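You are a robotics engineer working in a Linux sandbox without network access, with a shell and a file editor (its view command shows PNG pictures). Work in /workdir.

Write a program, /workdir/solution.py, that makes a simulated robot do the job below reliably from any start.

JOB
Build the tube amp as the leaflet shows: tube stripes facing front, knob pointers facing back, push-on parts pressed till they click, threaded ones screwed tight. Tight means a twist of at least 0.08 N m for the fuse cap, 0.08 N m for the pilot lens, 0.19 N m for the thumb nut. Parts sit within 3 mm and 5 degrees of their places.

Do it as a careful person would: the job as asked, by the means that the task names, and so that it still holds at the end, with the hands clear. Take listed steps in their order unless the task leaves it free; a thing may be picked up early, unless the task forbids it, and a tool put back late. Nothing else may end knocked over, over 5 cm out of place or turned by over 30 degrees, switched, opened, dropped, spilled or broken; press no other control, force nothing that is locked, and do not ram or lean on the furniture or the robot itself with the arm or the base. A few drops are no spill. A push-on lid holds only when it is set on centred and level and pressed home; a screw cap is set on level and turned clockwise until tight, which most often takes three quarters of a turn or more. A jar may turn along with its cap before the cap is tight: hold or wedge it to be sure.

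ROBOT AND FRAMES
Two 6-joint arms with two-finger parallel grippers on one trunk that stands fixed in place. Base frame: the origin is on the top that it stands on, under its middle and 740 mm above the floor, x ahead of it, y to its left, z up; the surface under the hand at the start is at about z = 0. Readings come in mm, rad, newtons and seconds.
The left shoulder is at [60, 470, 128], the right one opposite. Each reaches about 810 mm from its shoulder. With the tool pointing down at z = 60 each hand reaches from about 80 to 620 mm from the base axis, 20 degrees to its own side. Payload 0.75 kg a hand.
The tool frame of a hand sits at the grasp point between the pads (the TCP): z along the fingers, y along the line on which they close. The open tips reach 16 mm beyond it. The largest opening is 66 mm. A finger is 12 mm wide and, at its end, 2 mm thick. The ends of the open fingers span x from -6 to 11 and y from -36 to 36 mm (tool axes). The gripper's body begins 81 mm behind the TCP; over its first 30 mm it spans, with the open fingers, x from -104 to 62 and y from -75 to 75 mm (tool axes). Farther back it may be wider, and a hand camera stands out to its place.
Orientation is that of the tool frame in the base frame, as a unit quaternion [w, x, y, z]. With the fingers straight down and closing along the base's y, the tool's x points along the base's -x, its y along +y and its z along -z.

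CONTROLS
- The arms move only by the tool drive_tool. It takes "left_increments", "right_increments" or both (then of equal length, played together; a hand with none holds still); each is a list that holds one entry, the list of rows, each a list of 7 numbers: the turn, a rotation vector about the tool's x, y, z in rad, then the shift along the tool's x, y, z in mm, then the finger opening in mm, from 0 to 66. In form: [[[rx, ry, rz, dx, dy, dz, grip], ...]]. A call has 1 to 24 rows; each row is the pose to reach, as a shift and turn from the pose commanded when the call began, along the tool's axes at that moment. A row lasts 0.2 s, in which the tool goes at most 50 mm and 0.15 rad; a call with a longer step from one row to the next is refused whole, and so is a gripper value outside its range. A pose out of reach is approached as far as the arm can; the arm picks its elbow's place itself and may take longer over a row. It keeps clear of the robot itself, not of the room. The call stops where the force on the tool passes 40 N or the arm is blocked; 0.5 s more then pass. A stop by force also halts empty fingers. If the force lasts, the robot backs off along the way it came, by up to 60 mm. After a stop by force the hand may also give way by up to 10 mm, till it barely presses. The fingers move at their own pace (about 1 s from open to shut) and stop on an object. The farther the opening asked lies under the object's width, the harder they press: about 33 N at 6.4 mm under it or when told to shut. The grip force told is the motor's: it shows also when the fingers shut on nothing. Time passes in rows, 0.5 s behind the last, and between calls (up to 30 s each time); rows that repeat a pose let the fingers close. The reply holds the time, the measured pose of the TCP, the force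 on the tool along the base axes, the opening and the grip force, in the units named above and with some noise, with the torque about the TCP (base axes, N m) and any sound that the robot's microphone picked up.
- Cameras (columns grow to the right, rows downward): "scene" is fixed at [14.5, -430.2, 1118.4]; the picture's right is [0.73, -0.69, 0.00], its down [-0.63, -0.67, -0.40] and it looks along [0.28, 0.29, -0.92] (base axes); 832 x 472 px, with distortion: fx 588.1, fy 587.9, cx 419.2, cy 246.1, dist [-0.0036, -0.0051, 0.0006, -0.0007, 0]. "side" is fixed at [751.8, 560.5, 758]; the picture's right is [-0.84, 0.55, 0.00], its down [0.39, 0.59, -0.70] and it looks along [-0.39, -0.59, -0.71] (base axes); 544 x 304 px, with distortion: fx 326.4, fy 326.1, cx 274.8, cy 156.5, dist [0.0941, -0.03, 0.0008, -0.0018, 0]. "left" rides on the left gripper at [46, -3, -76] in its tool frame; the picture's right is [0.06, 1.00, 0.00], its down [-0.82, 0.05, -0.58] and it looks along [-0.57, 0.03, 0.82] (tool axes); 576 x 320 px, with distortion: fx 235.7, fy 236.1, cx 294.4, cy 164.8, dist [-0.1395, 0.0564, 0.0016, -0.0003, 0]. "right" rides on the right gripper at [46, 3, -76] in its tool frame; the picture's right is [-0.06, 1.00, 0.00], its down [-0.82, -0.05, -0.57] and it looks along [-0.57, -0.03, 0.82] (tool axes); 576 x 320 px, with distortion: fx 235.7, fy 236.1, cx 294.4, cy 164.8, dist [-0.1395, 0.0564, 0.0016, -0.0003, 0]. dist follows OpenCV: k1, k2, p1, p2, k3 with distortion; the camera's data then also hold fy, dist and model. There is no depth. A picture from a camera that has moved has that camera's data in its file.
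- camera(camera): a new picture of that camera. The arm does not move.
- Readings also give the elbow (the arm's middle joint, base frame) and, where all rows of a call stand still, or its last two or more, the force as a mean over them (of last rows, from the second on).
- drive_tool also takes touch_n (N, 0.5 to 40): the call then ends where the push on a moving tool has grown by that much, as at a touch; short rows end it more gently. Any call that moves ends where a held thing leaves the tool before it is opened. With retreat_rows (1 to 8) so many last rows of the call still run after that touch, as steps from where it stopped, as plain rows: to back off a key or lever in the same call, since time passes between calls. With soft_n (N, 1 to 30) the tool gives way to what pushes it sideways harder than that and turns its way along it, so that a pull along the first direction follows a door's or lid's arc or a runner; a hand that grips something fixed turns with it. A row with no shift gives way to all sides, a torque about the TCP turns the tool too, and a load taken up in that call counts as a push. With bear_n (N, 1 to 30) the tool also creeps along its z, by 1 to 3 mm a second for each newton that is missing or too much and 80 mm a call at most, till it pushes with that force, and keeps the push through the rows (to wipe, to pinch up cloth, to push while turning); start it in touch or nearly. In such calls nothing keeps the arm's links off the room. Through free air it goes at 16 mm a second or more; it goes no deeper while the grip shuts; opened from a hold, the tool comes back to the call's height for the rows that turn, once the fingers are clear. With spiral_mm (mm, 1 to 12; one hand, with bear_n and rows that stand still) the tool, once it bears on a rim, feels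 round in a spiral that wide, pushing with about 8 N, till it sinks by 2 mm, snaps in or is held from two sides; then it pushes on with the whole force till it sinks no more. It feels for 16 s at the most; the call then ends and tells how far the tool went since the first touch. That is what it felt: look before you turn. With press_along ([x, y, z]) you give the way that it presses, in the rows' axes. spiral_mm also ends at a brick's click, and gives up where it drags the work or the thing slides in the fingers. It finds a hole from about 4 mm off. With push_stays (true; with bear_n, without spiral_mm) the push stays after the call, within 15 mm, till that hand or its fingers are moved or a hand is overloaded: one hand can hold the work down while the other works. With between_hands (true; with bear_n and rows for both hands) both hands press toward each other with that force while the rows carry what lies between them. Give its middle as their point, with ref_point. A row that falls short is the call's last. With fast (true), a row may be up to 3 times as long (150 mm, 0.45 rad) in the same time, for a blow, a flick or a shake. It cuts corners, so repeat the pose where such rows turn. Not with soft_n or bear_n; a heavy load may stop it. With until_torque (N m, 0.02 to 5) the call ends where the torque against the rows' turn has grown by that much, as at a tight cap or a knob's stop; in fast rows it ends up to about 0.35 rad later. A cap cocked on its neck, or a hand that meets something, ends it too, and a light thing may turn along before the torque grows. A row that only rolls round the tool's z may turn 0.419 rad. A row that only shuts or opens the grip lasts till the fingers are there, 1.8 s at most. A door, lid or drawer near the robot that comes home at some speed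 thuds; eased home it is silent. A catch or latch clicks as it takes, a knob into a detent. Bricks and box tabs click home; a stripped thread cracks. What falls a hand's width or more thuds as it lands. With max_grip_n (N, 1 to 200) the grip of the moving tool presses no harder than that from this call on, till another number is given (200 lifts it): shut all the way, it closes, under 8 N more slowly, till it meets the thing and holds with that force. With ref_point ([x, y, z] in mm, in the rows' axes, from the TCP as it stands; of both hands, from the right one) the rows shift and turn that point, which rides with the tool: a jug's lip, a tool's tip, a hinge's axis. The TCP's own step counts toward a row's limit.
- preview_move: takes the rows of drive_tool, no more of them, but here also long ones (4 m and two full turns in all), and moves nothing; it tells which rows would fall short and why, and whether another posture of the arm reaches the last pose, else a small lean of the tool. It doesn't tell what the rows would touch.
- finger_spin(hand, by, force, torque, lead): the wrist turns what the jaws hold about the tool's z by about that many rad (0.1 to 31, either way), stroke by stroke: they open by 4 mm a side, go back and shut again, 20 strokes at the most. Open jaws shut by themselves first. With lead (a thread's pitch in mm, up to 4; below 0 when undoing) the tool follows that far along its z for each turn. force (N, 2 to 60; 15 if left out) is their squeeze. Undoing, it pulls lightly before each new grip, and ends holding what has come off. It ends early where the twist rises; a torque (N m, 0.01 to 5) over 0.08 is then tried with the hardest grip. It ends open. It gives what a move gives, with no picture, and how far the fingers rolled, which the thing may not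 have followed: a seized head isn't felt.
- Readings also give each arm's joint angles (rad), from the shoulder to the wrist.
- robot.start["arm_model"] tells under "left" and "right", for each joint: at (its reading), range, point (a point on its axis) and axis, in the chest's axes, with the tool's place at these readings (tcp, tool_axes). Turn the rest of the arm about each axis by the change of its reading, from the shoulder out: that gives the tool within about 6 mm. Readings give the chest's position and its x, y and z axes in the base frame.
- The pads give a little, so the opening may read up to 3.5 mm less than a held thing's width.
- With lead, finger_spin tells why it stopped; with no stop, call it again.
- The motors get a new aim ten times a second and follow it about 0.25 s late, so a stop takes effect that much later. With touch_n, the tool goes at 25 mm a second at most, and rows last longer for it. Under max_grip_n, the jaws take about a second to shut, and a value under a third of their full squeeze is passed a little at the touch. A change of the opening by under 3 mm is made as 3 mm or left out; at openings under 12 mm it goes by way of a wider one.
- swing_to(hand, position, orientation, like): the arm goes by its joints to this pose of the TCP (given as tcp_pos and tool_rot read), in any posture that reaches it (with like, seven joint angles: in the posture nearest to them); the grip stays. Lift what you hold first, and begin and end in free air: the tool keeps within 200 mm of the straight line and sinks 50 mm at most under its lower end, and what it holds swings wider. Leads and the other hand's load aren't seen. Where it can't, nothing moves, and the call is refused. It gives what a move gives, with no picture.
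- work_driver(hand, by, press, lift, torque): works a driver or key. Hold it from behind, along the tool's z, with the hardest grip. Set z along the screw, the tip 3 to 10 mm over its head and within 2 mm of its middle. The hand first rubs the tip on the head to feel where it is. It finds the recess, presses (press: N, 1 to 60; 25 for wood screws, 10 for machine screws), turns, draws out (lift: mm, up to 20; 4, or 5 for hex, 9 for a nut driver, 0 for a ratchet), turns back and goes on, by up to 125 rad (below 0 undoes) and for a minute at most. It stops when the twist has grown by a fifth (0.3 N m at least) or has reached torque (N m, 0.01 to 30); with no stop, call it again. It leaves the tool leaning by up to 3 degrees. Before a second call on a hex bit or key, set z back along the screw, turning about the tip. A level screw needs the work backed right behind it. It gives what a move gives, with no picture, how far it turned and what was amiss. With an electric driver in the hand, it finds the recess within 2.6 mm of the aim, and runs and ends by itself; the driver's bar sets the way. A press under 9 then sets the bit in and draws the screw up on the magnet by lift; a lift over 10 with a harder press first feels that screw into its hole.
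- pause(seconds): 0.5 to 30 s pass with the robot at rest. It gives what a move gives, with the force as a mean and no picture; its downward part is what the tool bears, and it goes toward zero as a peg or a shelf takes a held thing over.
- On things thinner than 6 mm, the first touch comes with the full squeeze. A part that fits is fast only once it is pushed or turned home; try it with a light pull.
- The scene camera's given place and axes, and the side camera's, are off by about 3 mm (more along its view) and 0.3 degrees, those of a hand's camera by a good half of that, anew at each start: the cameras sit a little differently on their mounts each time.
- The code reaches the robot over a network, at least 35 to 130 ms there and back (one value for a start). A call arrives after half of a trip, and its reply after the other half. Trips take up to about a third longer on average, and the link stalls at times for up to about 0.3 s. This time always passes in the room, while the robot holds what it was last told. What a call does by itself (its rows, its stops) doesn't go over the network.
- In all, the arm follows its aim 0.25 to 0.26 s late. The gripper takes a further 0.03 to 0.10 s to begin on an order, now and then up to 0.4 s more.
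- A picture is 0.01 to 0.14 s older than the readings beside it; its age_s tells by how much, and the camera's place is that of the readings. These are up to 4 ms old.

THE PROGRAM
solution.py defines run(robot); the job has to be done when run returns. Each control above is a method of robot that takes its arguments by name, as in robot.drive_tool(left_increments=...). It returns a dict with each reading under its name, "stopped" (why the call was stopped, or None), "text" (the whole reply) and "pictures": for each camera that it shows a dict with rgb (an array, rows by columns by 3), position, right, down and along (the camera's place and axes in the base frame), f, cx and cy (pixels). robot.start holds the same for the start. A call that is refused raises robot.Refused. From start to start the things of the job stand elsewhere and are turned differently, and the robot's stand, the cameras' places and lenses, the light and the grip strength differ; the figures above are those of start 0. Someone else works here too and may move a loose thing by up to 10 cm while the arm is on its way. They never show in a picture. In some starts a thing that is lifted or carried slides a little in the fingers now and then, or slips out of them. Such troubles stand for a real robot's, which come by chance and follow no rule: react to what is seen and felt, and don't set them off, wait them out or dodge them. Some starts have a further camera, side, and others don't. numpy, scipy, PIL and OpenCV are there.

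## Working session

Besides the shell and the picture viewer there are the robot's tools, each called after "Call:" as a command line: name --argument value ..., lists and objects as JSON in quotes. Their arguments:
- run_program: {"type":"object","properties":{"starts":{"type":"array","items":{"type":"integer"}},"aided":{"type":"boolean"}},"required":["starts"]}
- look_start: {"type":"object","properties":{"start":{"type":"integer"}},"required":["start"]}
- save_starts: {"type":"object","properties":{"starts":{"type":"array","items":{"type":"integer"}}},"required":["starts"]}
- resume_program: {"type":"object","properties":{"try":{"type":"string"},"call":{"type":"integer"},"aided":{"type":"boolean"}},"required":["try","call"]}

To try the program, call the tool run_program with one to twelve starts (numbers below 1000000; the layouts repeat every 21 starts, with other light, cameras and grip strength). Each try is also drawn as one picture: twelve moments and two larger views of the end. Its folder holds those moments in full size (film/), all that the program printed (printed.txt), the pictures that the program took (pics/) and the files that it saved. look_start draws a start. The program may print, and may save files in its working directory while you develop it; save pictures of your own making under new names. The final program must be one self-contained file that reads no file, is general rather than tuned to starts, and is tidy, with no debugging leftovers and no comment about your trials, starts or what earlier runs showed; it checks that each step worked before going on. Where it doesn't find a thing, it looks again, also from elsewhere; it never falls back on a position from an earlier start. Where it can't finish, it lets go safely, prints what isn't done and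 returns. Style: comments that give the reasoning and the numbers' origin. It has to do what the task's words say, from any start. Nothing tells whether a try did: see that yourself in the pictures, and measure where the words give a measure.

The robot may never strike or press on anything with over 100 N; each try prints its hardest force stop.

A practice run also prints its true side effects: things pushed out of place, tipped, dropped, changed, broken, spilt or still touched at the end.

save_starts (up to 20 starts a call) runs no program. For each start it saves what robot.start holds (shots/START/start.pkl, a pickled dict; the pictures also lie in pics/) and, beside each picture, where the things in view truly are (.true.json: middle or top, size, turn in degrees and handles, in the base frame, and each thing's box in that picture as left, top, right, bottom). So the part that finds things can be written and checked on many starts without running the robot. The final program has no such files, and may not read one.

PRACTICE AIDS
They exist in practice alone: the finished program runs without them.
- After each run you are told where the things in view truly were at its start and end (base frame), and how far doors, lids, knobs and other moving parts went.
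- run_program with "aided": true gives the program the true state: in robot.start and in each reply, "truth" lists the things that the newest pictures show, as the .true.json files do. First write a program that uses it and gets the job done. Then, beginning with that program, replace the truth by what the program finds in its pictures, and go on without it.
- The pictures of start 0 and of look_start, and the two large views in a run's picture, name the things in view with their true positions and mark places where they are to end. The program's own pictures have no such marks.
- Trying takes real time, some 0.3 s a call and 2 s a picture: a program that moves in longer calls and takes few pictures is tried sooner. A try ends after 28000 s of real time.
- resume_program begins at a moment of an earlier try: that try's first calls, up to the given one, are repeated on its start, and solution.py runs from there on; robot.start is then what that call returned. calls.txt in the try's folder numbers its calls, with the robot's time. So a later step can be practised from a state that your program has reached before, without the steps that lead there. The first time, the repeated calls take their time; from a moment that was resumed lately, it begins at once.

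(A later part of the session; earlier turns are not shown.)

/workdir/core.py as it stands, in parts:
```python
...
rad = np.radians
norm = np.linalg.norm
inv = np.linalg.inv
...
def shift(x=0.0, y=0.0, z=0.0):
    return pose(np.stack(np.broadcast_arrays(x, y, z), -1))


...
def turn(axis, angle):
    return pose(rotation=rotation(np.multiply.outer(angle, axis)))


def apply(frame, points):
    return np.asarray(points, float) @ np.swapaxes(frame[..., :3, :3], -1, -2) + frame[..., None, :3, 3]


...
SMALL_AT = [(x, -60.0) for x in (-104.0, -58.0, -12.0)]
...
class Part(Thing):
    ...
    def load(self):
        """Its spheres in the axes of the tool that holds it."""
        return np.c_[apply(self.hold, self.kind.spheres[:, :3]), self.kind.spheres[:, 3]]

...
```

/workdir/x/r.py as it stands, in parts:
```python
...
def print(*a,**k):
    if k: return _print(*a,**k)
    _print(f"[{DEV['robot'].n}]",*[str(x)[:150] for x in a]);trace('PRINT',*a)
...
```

```bash
cd /workdir && cat > t101.py <<'E'
import pickle,glob,sys,re
from core import *
for run in sorted(glob.glob(sys.argv[1])):
    d=pickle.load(open(run+'/log.pkl','rb'));hist={}
    for l in d['log']:
        T=l['truth'] or [];tc=[t for t in T if t['name']=='amp chassis']
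        if not tc: continue
        g=inv(shift(*tc[0]['centre'][:2])@turn(Z,rad(tc[0]['yaw'])))
        for t in T:
            if t['name'] in('small tube','tube shield') and 85<=t['centre'][2]<=88:
                p=apply(g,[t['centre']])[0];i=np.argmin([norm(p[:2]-a) for a in SMALL_AT])
                if norm(p[:2]-SMALL_AT[i])<4:
                    h=hist.setdefault((i,t['name'][0]),[]);e=(t['centre'][2],t['tilt'])
                    if not h or h[-1][1]!=e: h.append((l['call'],e))
    print(run[5:],' | '.join(f"{k[0]}{k[1]} "+' '.join(f"{c}:{z}/{t}" for c,(z,t) in v[-5:]) for k,v in sorted(hist.items())))
E
python3 t101.py 'runs/04[02]_*'; python3 - <<'E'
import pickle
d=pickle.load(open('/workdir/runs/042_start181/log.pkl','rb'))
print([t for t in d['log'][-1]['truth'] if t['name'] in('small tube','amp chassis')][:2])
E
```

```text
040_start178 0s 440:86.0/0 | 0t 563:87.0/0 | 1s 473:86.0/0 | 1t 613:87.0/0 | 2s 505:86.0/0 653:87.0/0 682:86.0/0 | 2t 712:87.0/0
040_start180 0s 696:86.0/0 | 0t 783:87.0/0 | 1s 719:86.0/0 | 1t 816:87.0/0 | 2s 749:86.0/0 | 2t 896:87.0/0
040_start181 0s 437:86.0/0 | 0t 570:87.0/0 | 1s 476:86.0/0 632:87.0/0 655:86.0/0 | 1t 763:87.0/0 | 2s 523:86.0/0 | 2t 1164:87.0/0
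040_start182 0s 548:86.0/0 | 0t 671:87.0/0 | 1s 576:86.0/0 | 1t 708:87.0/0 | 2s 611:86.0/0 | 2t 792:87.0/0
040_start185 0s 565:86.0/0 | 0t 663:87.0/0 | 1s 593:86.0/0 | 1t 711:87.0/0 | 2s 623:86.0/0 | 2t 750:87.0/0
040_start188 0s 492:86.0/0 | 0t 582:87.0/0 | 1s 520:86.0/0 | 1t 621:87.0/0 | 2s 546:86.0/0 | 2t 674:87.0/0
040_start191 0s 466:86.0/0 | 0t 594:87.0/0 | 1s 492:86.0/0 | 1t 671:87.0/0 | 2s 518:86.0/0 720:87.0/0
040_start192 0s 498:86.0/0 | 0t 591:87.0/0 | 1s 535:86.0/0 | 1t 622:87.0/0 | 2s 560:86.0/0 | 2t 656:87.0/0
042_start181 0s 527:86.0/0 | 0t 681:87.0/0 | 1s 527:86.0/0 774:87.0/0 | 1t 792:87.0/0 | 2s 527:86.0/0 1258:86.0/2 1268:87.0/0 1282:87.0/4 1306:86.0/0 | 2t 1332:87.0/0
[{'name': 'amp chassis', 'centre': [325.0, -75.0, 90.0], 'size': [368.0, 222.0, 180.0], 'yaw': -90.0, 'tilt': 0, 'foot_top_z': [0.0, 180.0]}, {'name': 'small tube', 'centre': [265.0, -63.0, 86.0], 'size': [21.0, 21.0, 55.0], 'yaw': 136.0, 'tilt': 0, 'foot_top_z': [58.0, 113.0]}]
```

```bash
cd /workdir && wc -l src/*.py && cat src/h_hands.py
```

```text
   170 src/a_geometry.py
    91 src/b_body.py
   250 src/c_view.py
   190 src/d_shapes.py
   185 src/e_arm.py
   327 src/e_things.py
   430 src/f_cell.py
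   219 src/g_plan.py
   208 src/h_hands.py
   195 src/i_job.py
  2265 total


# ------------------------------------------------------------------------------------------------
# Handling the parts
# ------------------------------------------------------------------------------------------------

# Twists in N m. A running thread takes under 0.05. Once the part meets its seat the twist grows by 0.8 a radian,
# and the fingers slip from about 0.3 on, which makes the hand wander and shove the chassis.
SEATED_TWIST, TIGHT_TWIST = 0.11, 0.21
LEAD = 0.17  # mm that a thread advances per radian


class Fitter:
    def __init__(self, robot):
        self.cell = Cell(robot)
        self.planner = Planner(self.cell)

    def move_to(self, arm, tool, **options):
        stopped = arm.glide(tool, **options)
        if stopped:
            raise Trouble(f"the {arm.side} arm was stopped: {stopped}")

    def sight(self, part, view, degrees, mm, frame=None):
        """Corrects the part's pose as this hand's camera sees it, within these bounds. One picture leaves much
        open, so wider bounds are taken only where they fit clearly better. Says whether the part shows."""
        before, fits = (part.frame, part.doubt), []
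        # The guard looks much the same one stripe further on.
        for slid, wider, handicap in [(0, 1, 0), (0, 5, 0.15)] + [(-GUARD_PITCH, 1, 0.05), (GUARD_PITCH, 1, 0.05)] * (not part.kind.round):
            part.frame, part.doubt = before[0] @ shift(slid), before[1]
            part.loosen(wider * np.array(degrees), wider * np.array(mm), frame)
            share = part.refine(view, self.cell.things([part]), VIEW_ERROR)
            if share and share >= 0.5:
                fits.append((share - handicap, part.frame, part.doubt))
        part.frame, part.doubt = max(fits, key=lambda found: found[0])[1:] if fits else before
        return bool(fits)

    def grip(self, part, move):
        """Goes over the part, looks at it once more, comes straight down and shuts the fingers on it."""
        cell, arm, kind = self.cell, move.arm, part.kind
        cell.park(cell.other(arm))
        arm.opening, tool = kind.opening, part.frame @ move.grasp
        cell.travel(arm, arm.joints_for(shift(z=rise_for(kind, part.frame, tool)) @ tool))
        if not self.sight(part, cell.look(arm), 1, (1.5, 1.5, 0.5)):
            raise Trouble(f"the {kind.name} does not show under the hand")
        part.straighten()
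        tool = part.frame @ move.grasp
        self.move_to(arm, shift(z=HOVER / 2 + rise_for(kind, part.frame, tool) - HOVER) @ tool)
        self.move_to(arm, tool, step=8, rest=1)
        arm.settle(tool, across=1.5, upright=1.5)
        before = arm.tool
        arm.set_fingers(0)
        if not -4.5 < arm.width - kind.width < 4:  # the pads give by up to 3.5 mm
            self.open_and_rise(arm, part)
            raise Trouble(f"the fingers missed the {kind.name}")
        # The fingers centre the part between them and turn it square to their faces.
        hold = inv((before + arm.tool) / 2) @ part.frame
        hold = aligned(pose(place_of(hold), rotation(rotation_vector(hold[:3, :3]))), axis_of(hold) * [1, 0, 1])
        middle = apply(hold, [place_of(move.grasp @ shift(PAD, 0, 8)) * [not kind.round, 0, 1]])[0]
        arm.part, part.hold = part, shift(y=-middle[1]) @ hold
        part.frame, part.doubt = arm.tool @ part.hold, np.zeros((6, 6))
        part.loosen((0.3, 1, 0.3), (0.5, 0.3, 0.5), arm.tool @ shift(PAD, 0, 8))
        part.loosen((0, 0, 0.4), 0, part.frame)

    def open_and_rise(self, arm, part):
        arm.set_fingers(max(part.kind.opening, arm.width + 8))
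        if arm.part:
            part.move(arm.tool @ part.hold)
        arm.part = part.hold = None
        self.move_to(arm, shift(z=max(rise_for(part.kind, part.frame, arm.tool), 0)) @ arm.tool, step=10, rest=1)

    def check_hold(self, arm, stand):
        """Looks at the held part and at what is under it. The part may have slid or swung, but only along the pads."""
        part = arm.part
        if arm.width < part.kind.width - 8:
            raise Trouble(f"the {part.kind.name} has slipped out of the fingers")
        view = self.cell.look(arm)
        if isinstance(part.shape, Marked):  # a round part also rolls as it slides
            part.loosen((0, 0, 2.5), 0, part.frame)
        self.sight(part, view, (0.2, 0.7, 0.2), (0.4, 0.2, 0.4), arm.tool @ shift(PAD, 0, 8))
        part.hold = inv(arm.tool) @ part.frame
        if stand in self.cell.boards:  # a board shifts a little whenever something is taken off it
            stand.doubt = stand.doubt + spread((0, 0, 0.5), (1.5, 1.5, 0))
            stand.refine(view, self.cell.things([stand]), VIEW_ERROR)

    def pick(self, part, move):
        """Takes the part and lifts it out of what it stands in."""
        self.grip(part, move)
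        stood_in = [seat for seat in self.cell.sockets(part.kind) if seat.holds(part.frame)]
        origin = stood_in[0] if stood_in else Seat(part.kind, None, part.frame)
        part.seat, part.way_back = None, Move(0, move.arm, move.grasp, origin, turn(Z, yaw_of(inv(origin.frame) @ part.frame)))
        self.move_to(move.arm, shift(z=max(origin.depth, 6) + HOVER) @ move.arm.tool, step=6)

    def lift_clear(self, arm):
        """Lifts the held part straight out of whatever it may be in."""
        part, heights = arm.part, np.arange(0, 80, 4)
        centres = apply(shift(z=heights) @ part.frame, part.kind.spheres[:, :3])
        height = heights[np.minimum(clearance([TABLE] + self.cell.things([part]), centres, part.kind.spheres[:, 3]), HOVER / 2).argmax()]
        if height:
            self.move_to(arm, shift(z=height) @ arm.tool, step=6)

    def push_free(self, part):
        """Slides a part that lies too close to other things to be taken."""
        arm, tool, push = self.planner.plan_push(part)
        self.cell.park(self.cell.other(arm))
        arm.opening = 0.0
        self.cell.travel(arm, arm.joints_for(shift(z=60) @ tool))
        self.move_to(arm, tool, step=8, rest=1)
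        arm.settle(tool, across=2, upright=2)
        self.move_to(arm, pose(push) @ tool, step=3, rest=1)
        part.move(pose(push - PUSH_GAP * unit(push)) @ part.frame)
        self.move_to(arm, pose(push - 5 * unit(push)) @ tool, step=3)
        self.move_to(arm, shift(z=60) @ arm.tool, rest=1)
        arm.set_fingers(part.kind.opening)  # shut, they would hide the part from the camera

    def set_in(self, part, move):
        """Carries the part over its seat, aims by the camera and lowers it in."""
        cell, arm, seat = self.cell, move.arm, move.seat

        def tool(height):
            """The tool's pose for the part to be this high above home."""
            return shift(z=height) @ seat.frame @ move.spin @ inv(part.hold)

        def offset():
            return place_of(arm.tool @ part.hold - seat.frame)

        def sink(edge, level, leeway):
            """Bears down lightly at the height of an edge. If the part then stays above the level, it feels round for
            the hole, unless the hand has strayed so far that aiming anew is better. Says whether it got below."""
            arm.follow([arm.joints_for(tool(min(offset()[2], edge) - 1))], rest=2, force=6, point=point, pace=5)
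            if offset()[2] > level and norm(offset()[:2]) < leeway:
                arm.feel_for_hole(int(leeway))
            return offset()[2] < level and norm(offset()[:2]) < 5  # farther off, it has only slipped down beside the hole

        def lower(leeway):
            """Goes past each rim and on to the bottom. Says whether the part got there."""
            for rim, goal in zip(seat.rims, [rim + 3 for rim in seat.rims[1:]] + [seat.play]):
                arm.settle(tool(rim + 3), point, 2, 2)
                self.check_hold(arm, seat.stand)
                arm.settle(tool(rim + 3), point)
                # First only a little way in, so that the part bears lightly if it meets the rim.
                self.move_to(arm, tool(max(rim - 5, goal)), step=1.5, rest=1)
                inside = max(rim - 3.5, goal + 1.5)  # the chamfers let it sink by up to 2.6 mm beside the hole
                if offset()[2] > inside and not sink(rim - 1.5, inside, leeway):
                    return False
                if offset()[2] > goal + 1:
                    self.move_to(arm, tool(goal), step=3, rest=1)
            return sink(goal, min(inside, goal + 3), leeway + 1)

        cell.travel(arm, arm.joints_for(tool(seat.depth + HOVER)))
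        self.check_hold(arm, seat.stand)
        if not seat.depth:
            self.move_to(arm, tool(4), step=6)
            self.move_to(arm, tool(-1.5), step=2, rest=1)
            return
        point = place_of(part.hold)
        for leeway in (2.3, 3.2, 3.6, 4):
            if lower(leeway) and (cell.ear.clicks >= 0 or move is part.way_back):
                return
            arm.relax()
            self.move_to(arm, shift(z=seat.depth + HOVER - offset()[2]) @ arm.tool, step=4, rest=1)
            # The rim may have pushed it up between the fingers, or swung it.
            part.move(arm.tool @ part.hold)
            part.loosen((0, 0, 1), (0, 0, 2), part.frame)
            part.loosen((0.3, 3, 0.3), (1, 0.3, 1), arm.tool @ shift(PAD, 0, 8))
            self.check_hold(arm, seat.stand)
            if cell.ear.clicks < 0 and move is not part.way_back:
                raise Trouble(f"the {part.kind.name} has levered another part out")
        raise Trouble(f"the {part.kind.name} does not go into its place")

    def press(self, arm, tool, point):
        """Pushes straight down, harder and harder, till there is a click. Says whether there was one."""
        ear, joints = self.cell.ear, arm.joints_for(tool)
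        clicks = ear.clicks
        for force in (16, 23, 30, 38, 48):
            arm.follow([joints], rest=3, force=force, point=point, pace=5 if force < 32 else 40)
            if ear.clicks > clicks or place_of(arm.tool - tool)[2] < -5:
                break
        arm.relax()
        return ear.clicks > clicks

    def press_on_top(self, part):
        """Presses with the finger tips, which bear more than a grip on a smooth part does. Gives the arm and whether it clicked."""
        opening = part.kind.width - 12  # the tips then straddle a dome and the hole in a shield
        arm, tool, point = self.planner.plan_press(part, opening)
        self.cell.park(self.cell.other(arm))
        arm.opening = opening
        self.cell.travel(arm, arm.joints_for(shift(z=2 * HOVER) @ tool))
        self.move_to(arm, shift(z=6) @ tool, step=6, rest=1)
        arm.settle(shift(z=6) @ tool, point)
        self.move_to(arm, tool, step=2)
        clicked = self.press(arm, tool, point)
        self.move_to(arm, shift(z=HOVER) @ arm.tool, step=6)
        arm.set_fingers(part.kind.opening)
        return arm, clicked

    def stroke(self, arm, part, angle, twist, step=0.12):
        """Turns the held part clockwise about its seat's axis, as far as the arm can. Says whether the twist stopped it."""
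        axis = pose(place_of(part.seat.frame))
        angles = np.linspace(0, angle, int(abs(angle) / step) + 2)[1:]
        path = arm.joints_for(axis @ shift(z=-LEAD * angles) @ turn(Z, -angles) @ inv(axis) @ arm.tool)
        smooth = np.abs(np.diff(np.vstack([arm.joints, path]), axis=0)).max(1) < 0.5  # no joint jumps from one end of its range to the other
        path = path[np.cumprod(smooth & (joint_slack(path) > -0.06)) > 0]
        stopped = len(path) and arm.follow(path, rest=2, force=4, point=place_of(part.hold), until_torque=twist)
        if stopped and "torque" not in stopped:
            raise Trouble(f"the {arm.side} arm was stopped: {stopped}")
        if not stopped:
            arm.relax()
        return bool(stopped)
```

```bash
cd /workdir && cat src/e_arm.py && cat x/exp.py
```

```text
# ------------------------------------------------------------------------------------------------
# An arm: where it truly is, and how to get it where it should be
# ------------------------------------------------------------------------------------------------

# A joint comes to rest this far behind its command (friction) and this far below it (weight).
FRICTION = np.array([2.7, 15.0, 6.0, 2.5, 3.2, 3.4]) * 1e-3
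SAG = np.array([0.0, 14.0, 5.0, 0.0, 3.0, 0.0]) * 1e-3
STIFFNESS = np.array([170, 220, 390, 62, 150, 20]) * 1e3  # N mm per rad, from pushing on the chassis
# What the readings leave open, as standard deviations: the joints' zeros, the twist of the arm's stand
# against the chassis as the scene camera has placed it, and the twist of the camera on its mount.
ERROR_SIZES = np.r_[rad([0.8, 0.5, 0.7, 2.0, 2.5, 3.0]), rad([0.2, 0.2, 0.6]), 6, 6, 1, rad([0.17] * 3), 1.3, 1.3, 1.8]
VIEW_ERROR = spread(0.08, 0.25)  # what these errors leave unexplained of a camera's pose
ROW_TURN, ROW_SHIFT, ROWS = 0.14, 46.0, 20  # under drive_tool's limits, and a call stays under half a turn


class Ear:
    """Counts the push fits that are heard snapping home, less those that are heard popping out."""

    def __init__(self):
        self.clicks = 0

    def listen(self, reply):
        for sounds in reply["text"].split("heard:")[1:]:
            self.clicks += sounds.split("\n")[0].count("snap") - sounds.split("\n")[0].count("pop")
        return reply


class Arm:
    """Joint angles here are those read; poses are true ones, as far as the pictures have taught the errors."""

    def __init__(self, robot, side, ear):
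        self.robot, self.side, self.ear = robot, side, ear
        model = robot.start["arm_model"][side]
        self.shoulder = np.add(robot.start["chest position"], model["point"][1])
        self.errors, self.doubt = np.zeros(18), np.diag(ERROR_SIZES ** 2)
        self.opening, self.part = FULL_OPENING, None
        self.note(robot.start)
        self.command, self.friction = self.joints - SAG, np.zeros(6)  # the latter: how far the command leads each joint
        self.lens = View(robot.start["pictures"][side], side)
        self.nominal_mount = inv(joint_frames(self.shoulder, self.joints)[-1]) @ self.lens.frame

    def note(self, reply):
        """Takes over the readings of a reply."""
        w, *xyz = reply[self.side + "_tool_rot"]
        self.joints = solve_joints(self.shoulder, pose(reply[self.side + "_tcp_pos"], Rotation.from_quat([*xyz, w]).as_matrix()))
        self.width, self.bearing = reply[self.side + "_width"], reply[self.side + "_ft_force"][2]

    @property
    def stand(self):
        return pose(self.shoulder) @ nudged(np.eye(4), self.errors[6:12]) @ pose(-self.shoulder)

    @property
    def mount(self):
        return self.nominal_mount @ nudged(np.eye(4), self.errors[12:])

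    @property
    def tool(self):
        return self.tool_at(self.joints)

    def tool_at(self, joints):
        return self.stand @ joint_frames(self.shoulder, joints + self.errors[:6])[-1]

    def joints_for(self, tool):
        return solve_joints(self.shoulder, inv(self.stand) @ tool) - self.errors[:6]

    def error_slopes(self, joints=None):
        """How each error twists the camera."""
        joints = self.joints if joints is None else joints
        tool = self.tool_at(joints)
        camera = tool @ self.mount
        return np.hstack([carried(place_of(camera) - place_of(tool)) @ jacobian(self.shoulder, joints + self.errors[:6]),
                          carried(place_of(camera) - self.shoulder), np.kron(np.eye(2), camera[:3, :3])])

    def picture(self):
        picture = self.ear.listen(self.robot.camera(camera=self.side))["pictures"][self.side]
        # The arm creeps on a little after a move, and the picture comes with the fresher reading.
        self.joints = solve_joints(self.shoulder, camera_pose(picture) @ inv(self.nominal_mount))
        view = View(picture, self.side)
        view.joints = self.joints
        view.block_fingers(inv(self.mount), self.width)
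        self.locate(view)
        return view

    def would_show(self, cameras, points):
        """For each of these poses of its camera: which points would be in the picture and clear of the fingers."""
        self.lens.block_fingers(inv(self.mount), self.opening)
        return self.lens.shows(self.lens.project(points, cameras))

    def locate(self, view):
        """Gives a view of this hand its pose, by the errors as they are known now."""
        slopes = self.error_slopes(view.joints)
        view.frame, view.doubt = self.tool_at(view.joints) @ self.mount, slopes @ self.doubt @ slopes.T + VIEW_ERROR

    def drive(self, rows, **options):
        """Plays rows of turn and shift with the fingers' present order. Gives why it stopped, if it did."""
        rows = np.c_[rows, np.full(len(rows), self.opening)]
        reply = self.ear.listen(self.robot.drive_tool(**{self.side + "_increments": [rows.tolist()]}, **options))
        self.note(reply)
        stopped = reply["stopped"] or ("a pose is out of reach" if "out of reach" in reply["text"] else None)
        if stopped:
            self.command, self.friction = self.joints, np.clip(SAG, -FRICTION, FRICTION)  # a stop sets the command to the reading
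        return stopped

    def strain(self, joints, force, point):
        """How far the command must lead the soft joints for the tool's point to push straight down with this force.
        A command that merely lies lower would also push sideways, and so tilt the part or slide the chassis."""
        lever = self.tool_at(joints)[:3, :3] @ point
        return -force * np.r_[np.cross(lever, Z), Z] @ jacobian(self.shoulder, joints + self.errors[:6]) / STIFFNESS

    def follow(self, path, rest=0, force=0.0, point=(0, 0, 0), pace=ROW_SHIFT, **options):
        """Moves through these joint angles, leading each joint by its friction, and pushing down if a force is given.
        The command goes at most `pace` mm a row and stands still for `rest` rows at the end."""
        leads = [self.friction]
        for step in np.diff(np.vstack([self.joints, path]), axis=0):
            # A step of a tenth of the friction isn't worth turning the lead round, which is itself that uncertain.
            leads.append(np.clip(leads[-1] + 10 * step, -FRICTION, FRICTION))
        strains = np.array([self.strain(joints, force, point) for joints in path]) if force else 0
        commands = np.vstack([self.command, np.add(path, leads[1:]) - SAG + strains])
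        while True:
            poses = joint_frames(self.shoulder, commands)[-1]
            steps = twist_between(poses[:-1], poses[1:])
            long = np.flatnonzero((norm(steps[:, :3], axis=1) > ROW_TURN) | (norm(steps[:, 3:], axis=1) > pace))
            if not len(long):
                break
            commands = np.insert(commands, long + 1, (commands[long] + commands[long + 1]) / 2, axis=0)
        poses = np.concatenate([poses] + [poses[-1:]] * rest)
        for first in range(0, len(poses) - 1, ROWS):
            rows = inv(poses[first]) @ poses[first + 1:first + 1 + ROWS]
            stopped = self.drive(np.c_[rotation_vector(rows[:, :3, :3]), place_of(rows)], **options)
            if stopped:
                return stopped
        self.command, self.friction = commands[-1], leads[-1]
        if not force:  # in free air the readings show where the command truly lies
            self.friction = 0.7 * self.friction + 0.3 * np.clip(self.command + SAG - self.joints, -FRICTION, FRICTION)
            self.command = self.joints + self.friction - SAG
        return None

    def line(self, goal, step):
        """Joint angles along the straight line to a pose."""
        twist = twist_between(self.tool, goal)
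        count = int(np.ceil(max(norm(twist[3:]) / step, norm(twist[:3]) / 0.1, 1e-6)))
        path = self.joints_for(nudged(self.tool, np.linspace(0, 1, count + 1)[1:, None] * twist))
        if joint_slack(path).min() < -0.1 or np.abs(np.diff(np.vstack([self.joints, path]), axis=0)).max() > 1.0:
            raise Trouble(f"the {self.side} arm can't go straight there")
        return path

    def glide(self, goal, step=12.0, **options):
        return self.follow(self.line(goal, step), **options)

    def settle(self, goal, point=(0, 0, 0), across=1.2, upright=1.8):
        """Goes straight to a pose and corrects till a point of the tool is within these mm of its place.
        Each move ends about 1 mm off by chance, so finer limits only mean more tries."""
        def miss():
            return (apply(self.tool, [point]) - apply(goal, [point]))[0]

        for _ in range(4):
            off, bearing = miss(), self.bearing
            if norm(off[:2]) < across and abs(off[2]) < upright and norm(twist_between(self.tool, goal)[:3]) < rad(1):
                return
            # The shoulder has the most friction, and leaving the height as it is mostly spares it a reversal.
            stopped = self.glide(shift(z=off[2] * (abs(off[2]) < upright)) @ goal, rest=1)
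            if stopped:
                raise Trouble(f"the {self.side} arm was stopped: {stopped}")
            # Friction alone reads up to about 11 N. Against something solid each correction adds some 8 N.
            if miss()[2] > upright and self.bearing > max(bearing + 5, 15):
                self.relax()
                raise Trouble(f"the {self.side} hand has come down on something")
        if norm(miss()[:2]) > 4.5 or abs(miss()[2]) > 10:
            raise Trouble(f"the {self.side} arm does not get to its place")

    def relax(self):
        """Takes the push off, and stays where it is."""
        self.friction = np.zeros(6)
        self.follow([self.joints], pace=15)

    def feel_for_hole(self, radius):
        """Bears down lightly and feels round for the hole that a held part has missed."""
        self.drive(np.zeros((2, 6)), bear_n=8, spiral_mm=radius, press_along=(-self.tool[2, :3]).tolist())
        self.command, self.friction = self.joints, np.clip(SAG, -FRICTION, FRICTION)

    def set_fingers(self, opening, **options):
        self.opening = float(np.clip(opening, 0, FULL_OPENING))
        self.drive(np.zeros((1, 6)), **options)

_set_in=Fitter.set_in
def exp_set_in(self,part,move):
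    cell,arm,seat=self.cell,move.arm,move.seat
    if part.kind.name!='shield' or not seat.depth or DEV.get(id(seat)): return _set_in(self,part,move)
    DEV[id(seat)]=1
    tool=lambda h: shift(z=h)@seat.frame@move.spin@inv(part.hold)
    offset=lambda: place_of(arm.tool@part.hold-seat.frame)
    def show():
        y=unit(arm.tool[:3,1]*[1,1,0]);x=np.cross(y,-Z);x*=np.sign(x@place_of(arm.tool@arm.mount-seat.frame));o=offset();return f"({o@x:.1f} {o@y:.1f} {o[2]:.1f})"
    def creep(rim,level,variant):
        deficit=0;s=show()
        for _ in range(16):
            before=offset();step=np.clip((before[2]-rim)/2.5,2,6)
            if variant=='A': goal=tool(before[2]-step)
            else: goal=pose(np.r_[-before[:2]*(norm(before[:2])>0.4),-step])@(arm.tool if before[2]<rim+7 else shift(*before[:2])@tool(before[2]))
            self.move_to(arm,goal,step=2,rest=1);s+=show()
            deficit=max(deficit+step-(before[2]-offset()[2]),0) if offset()[2]<rim+2.5 else 0
            if offset()[2]<level or deficit>2.5: break
        return s
    cell.travel(arm,arm.joints_for(tool(seat.depth+HOVER)));self.check_hold(arm,seat.stand);point=place_of(part.hold)
    arm.settle(tool(seat.depth+6),point,2,2);self.check_hold(arm,seat.stand)
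    trace('EXP top',creep(seat.rims[0],seat.rims[0]-3.5,'A'));rim=seat.rims[1]
    self.move_to(arm,tool(rim+14),step=3,rest=1)
    for n in range(10):
        c=cell.ear.clicks;v='AB'[n%2]
        self.check_hold(arm,seat.stand);s=creep(rim,rim-3.5,v);res='IN'
        if offset()[2]>rim-3.5:
            arm.feel_for_hole(1 if n%4<2 else 1.5);res=('SPIRAL' if offset()[2]<rim-3.5 else 'OUT')+('1' if n%4<2 else '1.5')+show()
        trace('EXP',v,res,'POP'*(cell.ear.clicks<c),'SNAP'*(cell.ear.clicks>c),s)
        if cell.ear.clicks>c: return
        arm.relax();c=cell.ear.clicks
        self.move_to(arm,tool(rim+14),step=3,rest=1)
        if cell.ear.clicks<c: trace('EXP POP on lifting')
        part.move(arm.tool@part.hold);part.loosen((0.2,1,0.2),(0.3,0.1,0.5),arm.tool@shift(PAD,0,8))
    self.move_to(arm,tool(seat.depth+HOVER),step=3,rest=1)
    return _set_in(self,part,move)
Fitter.set_in=exp_set_in
```

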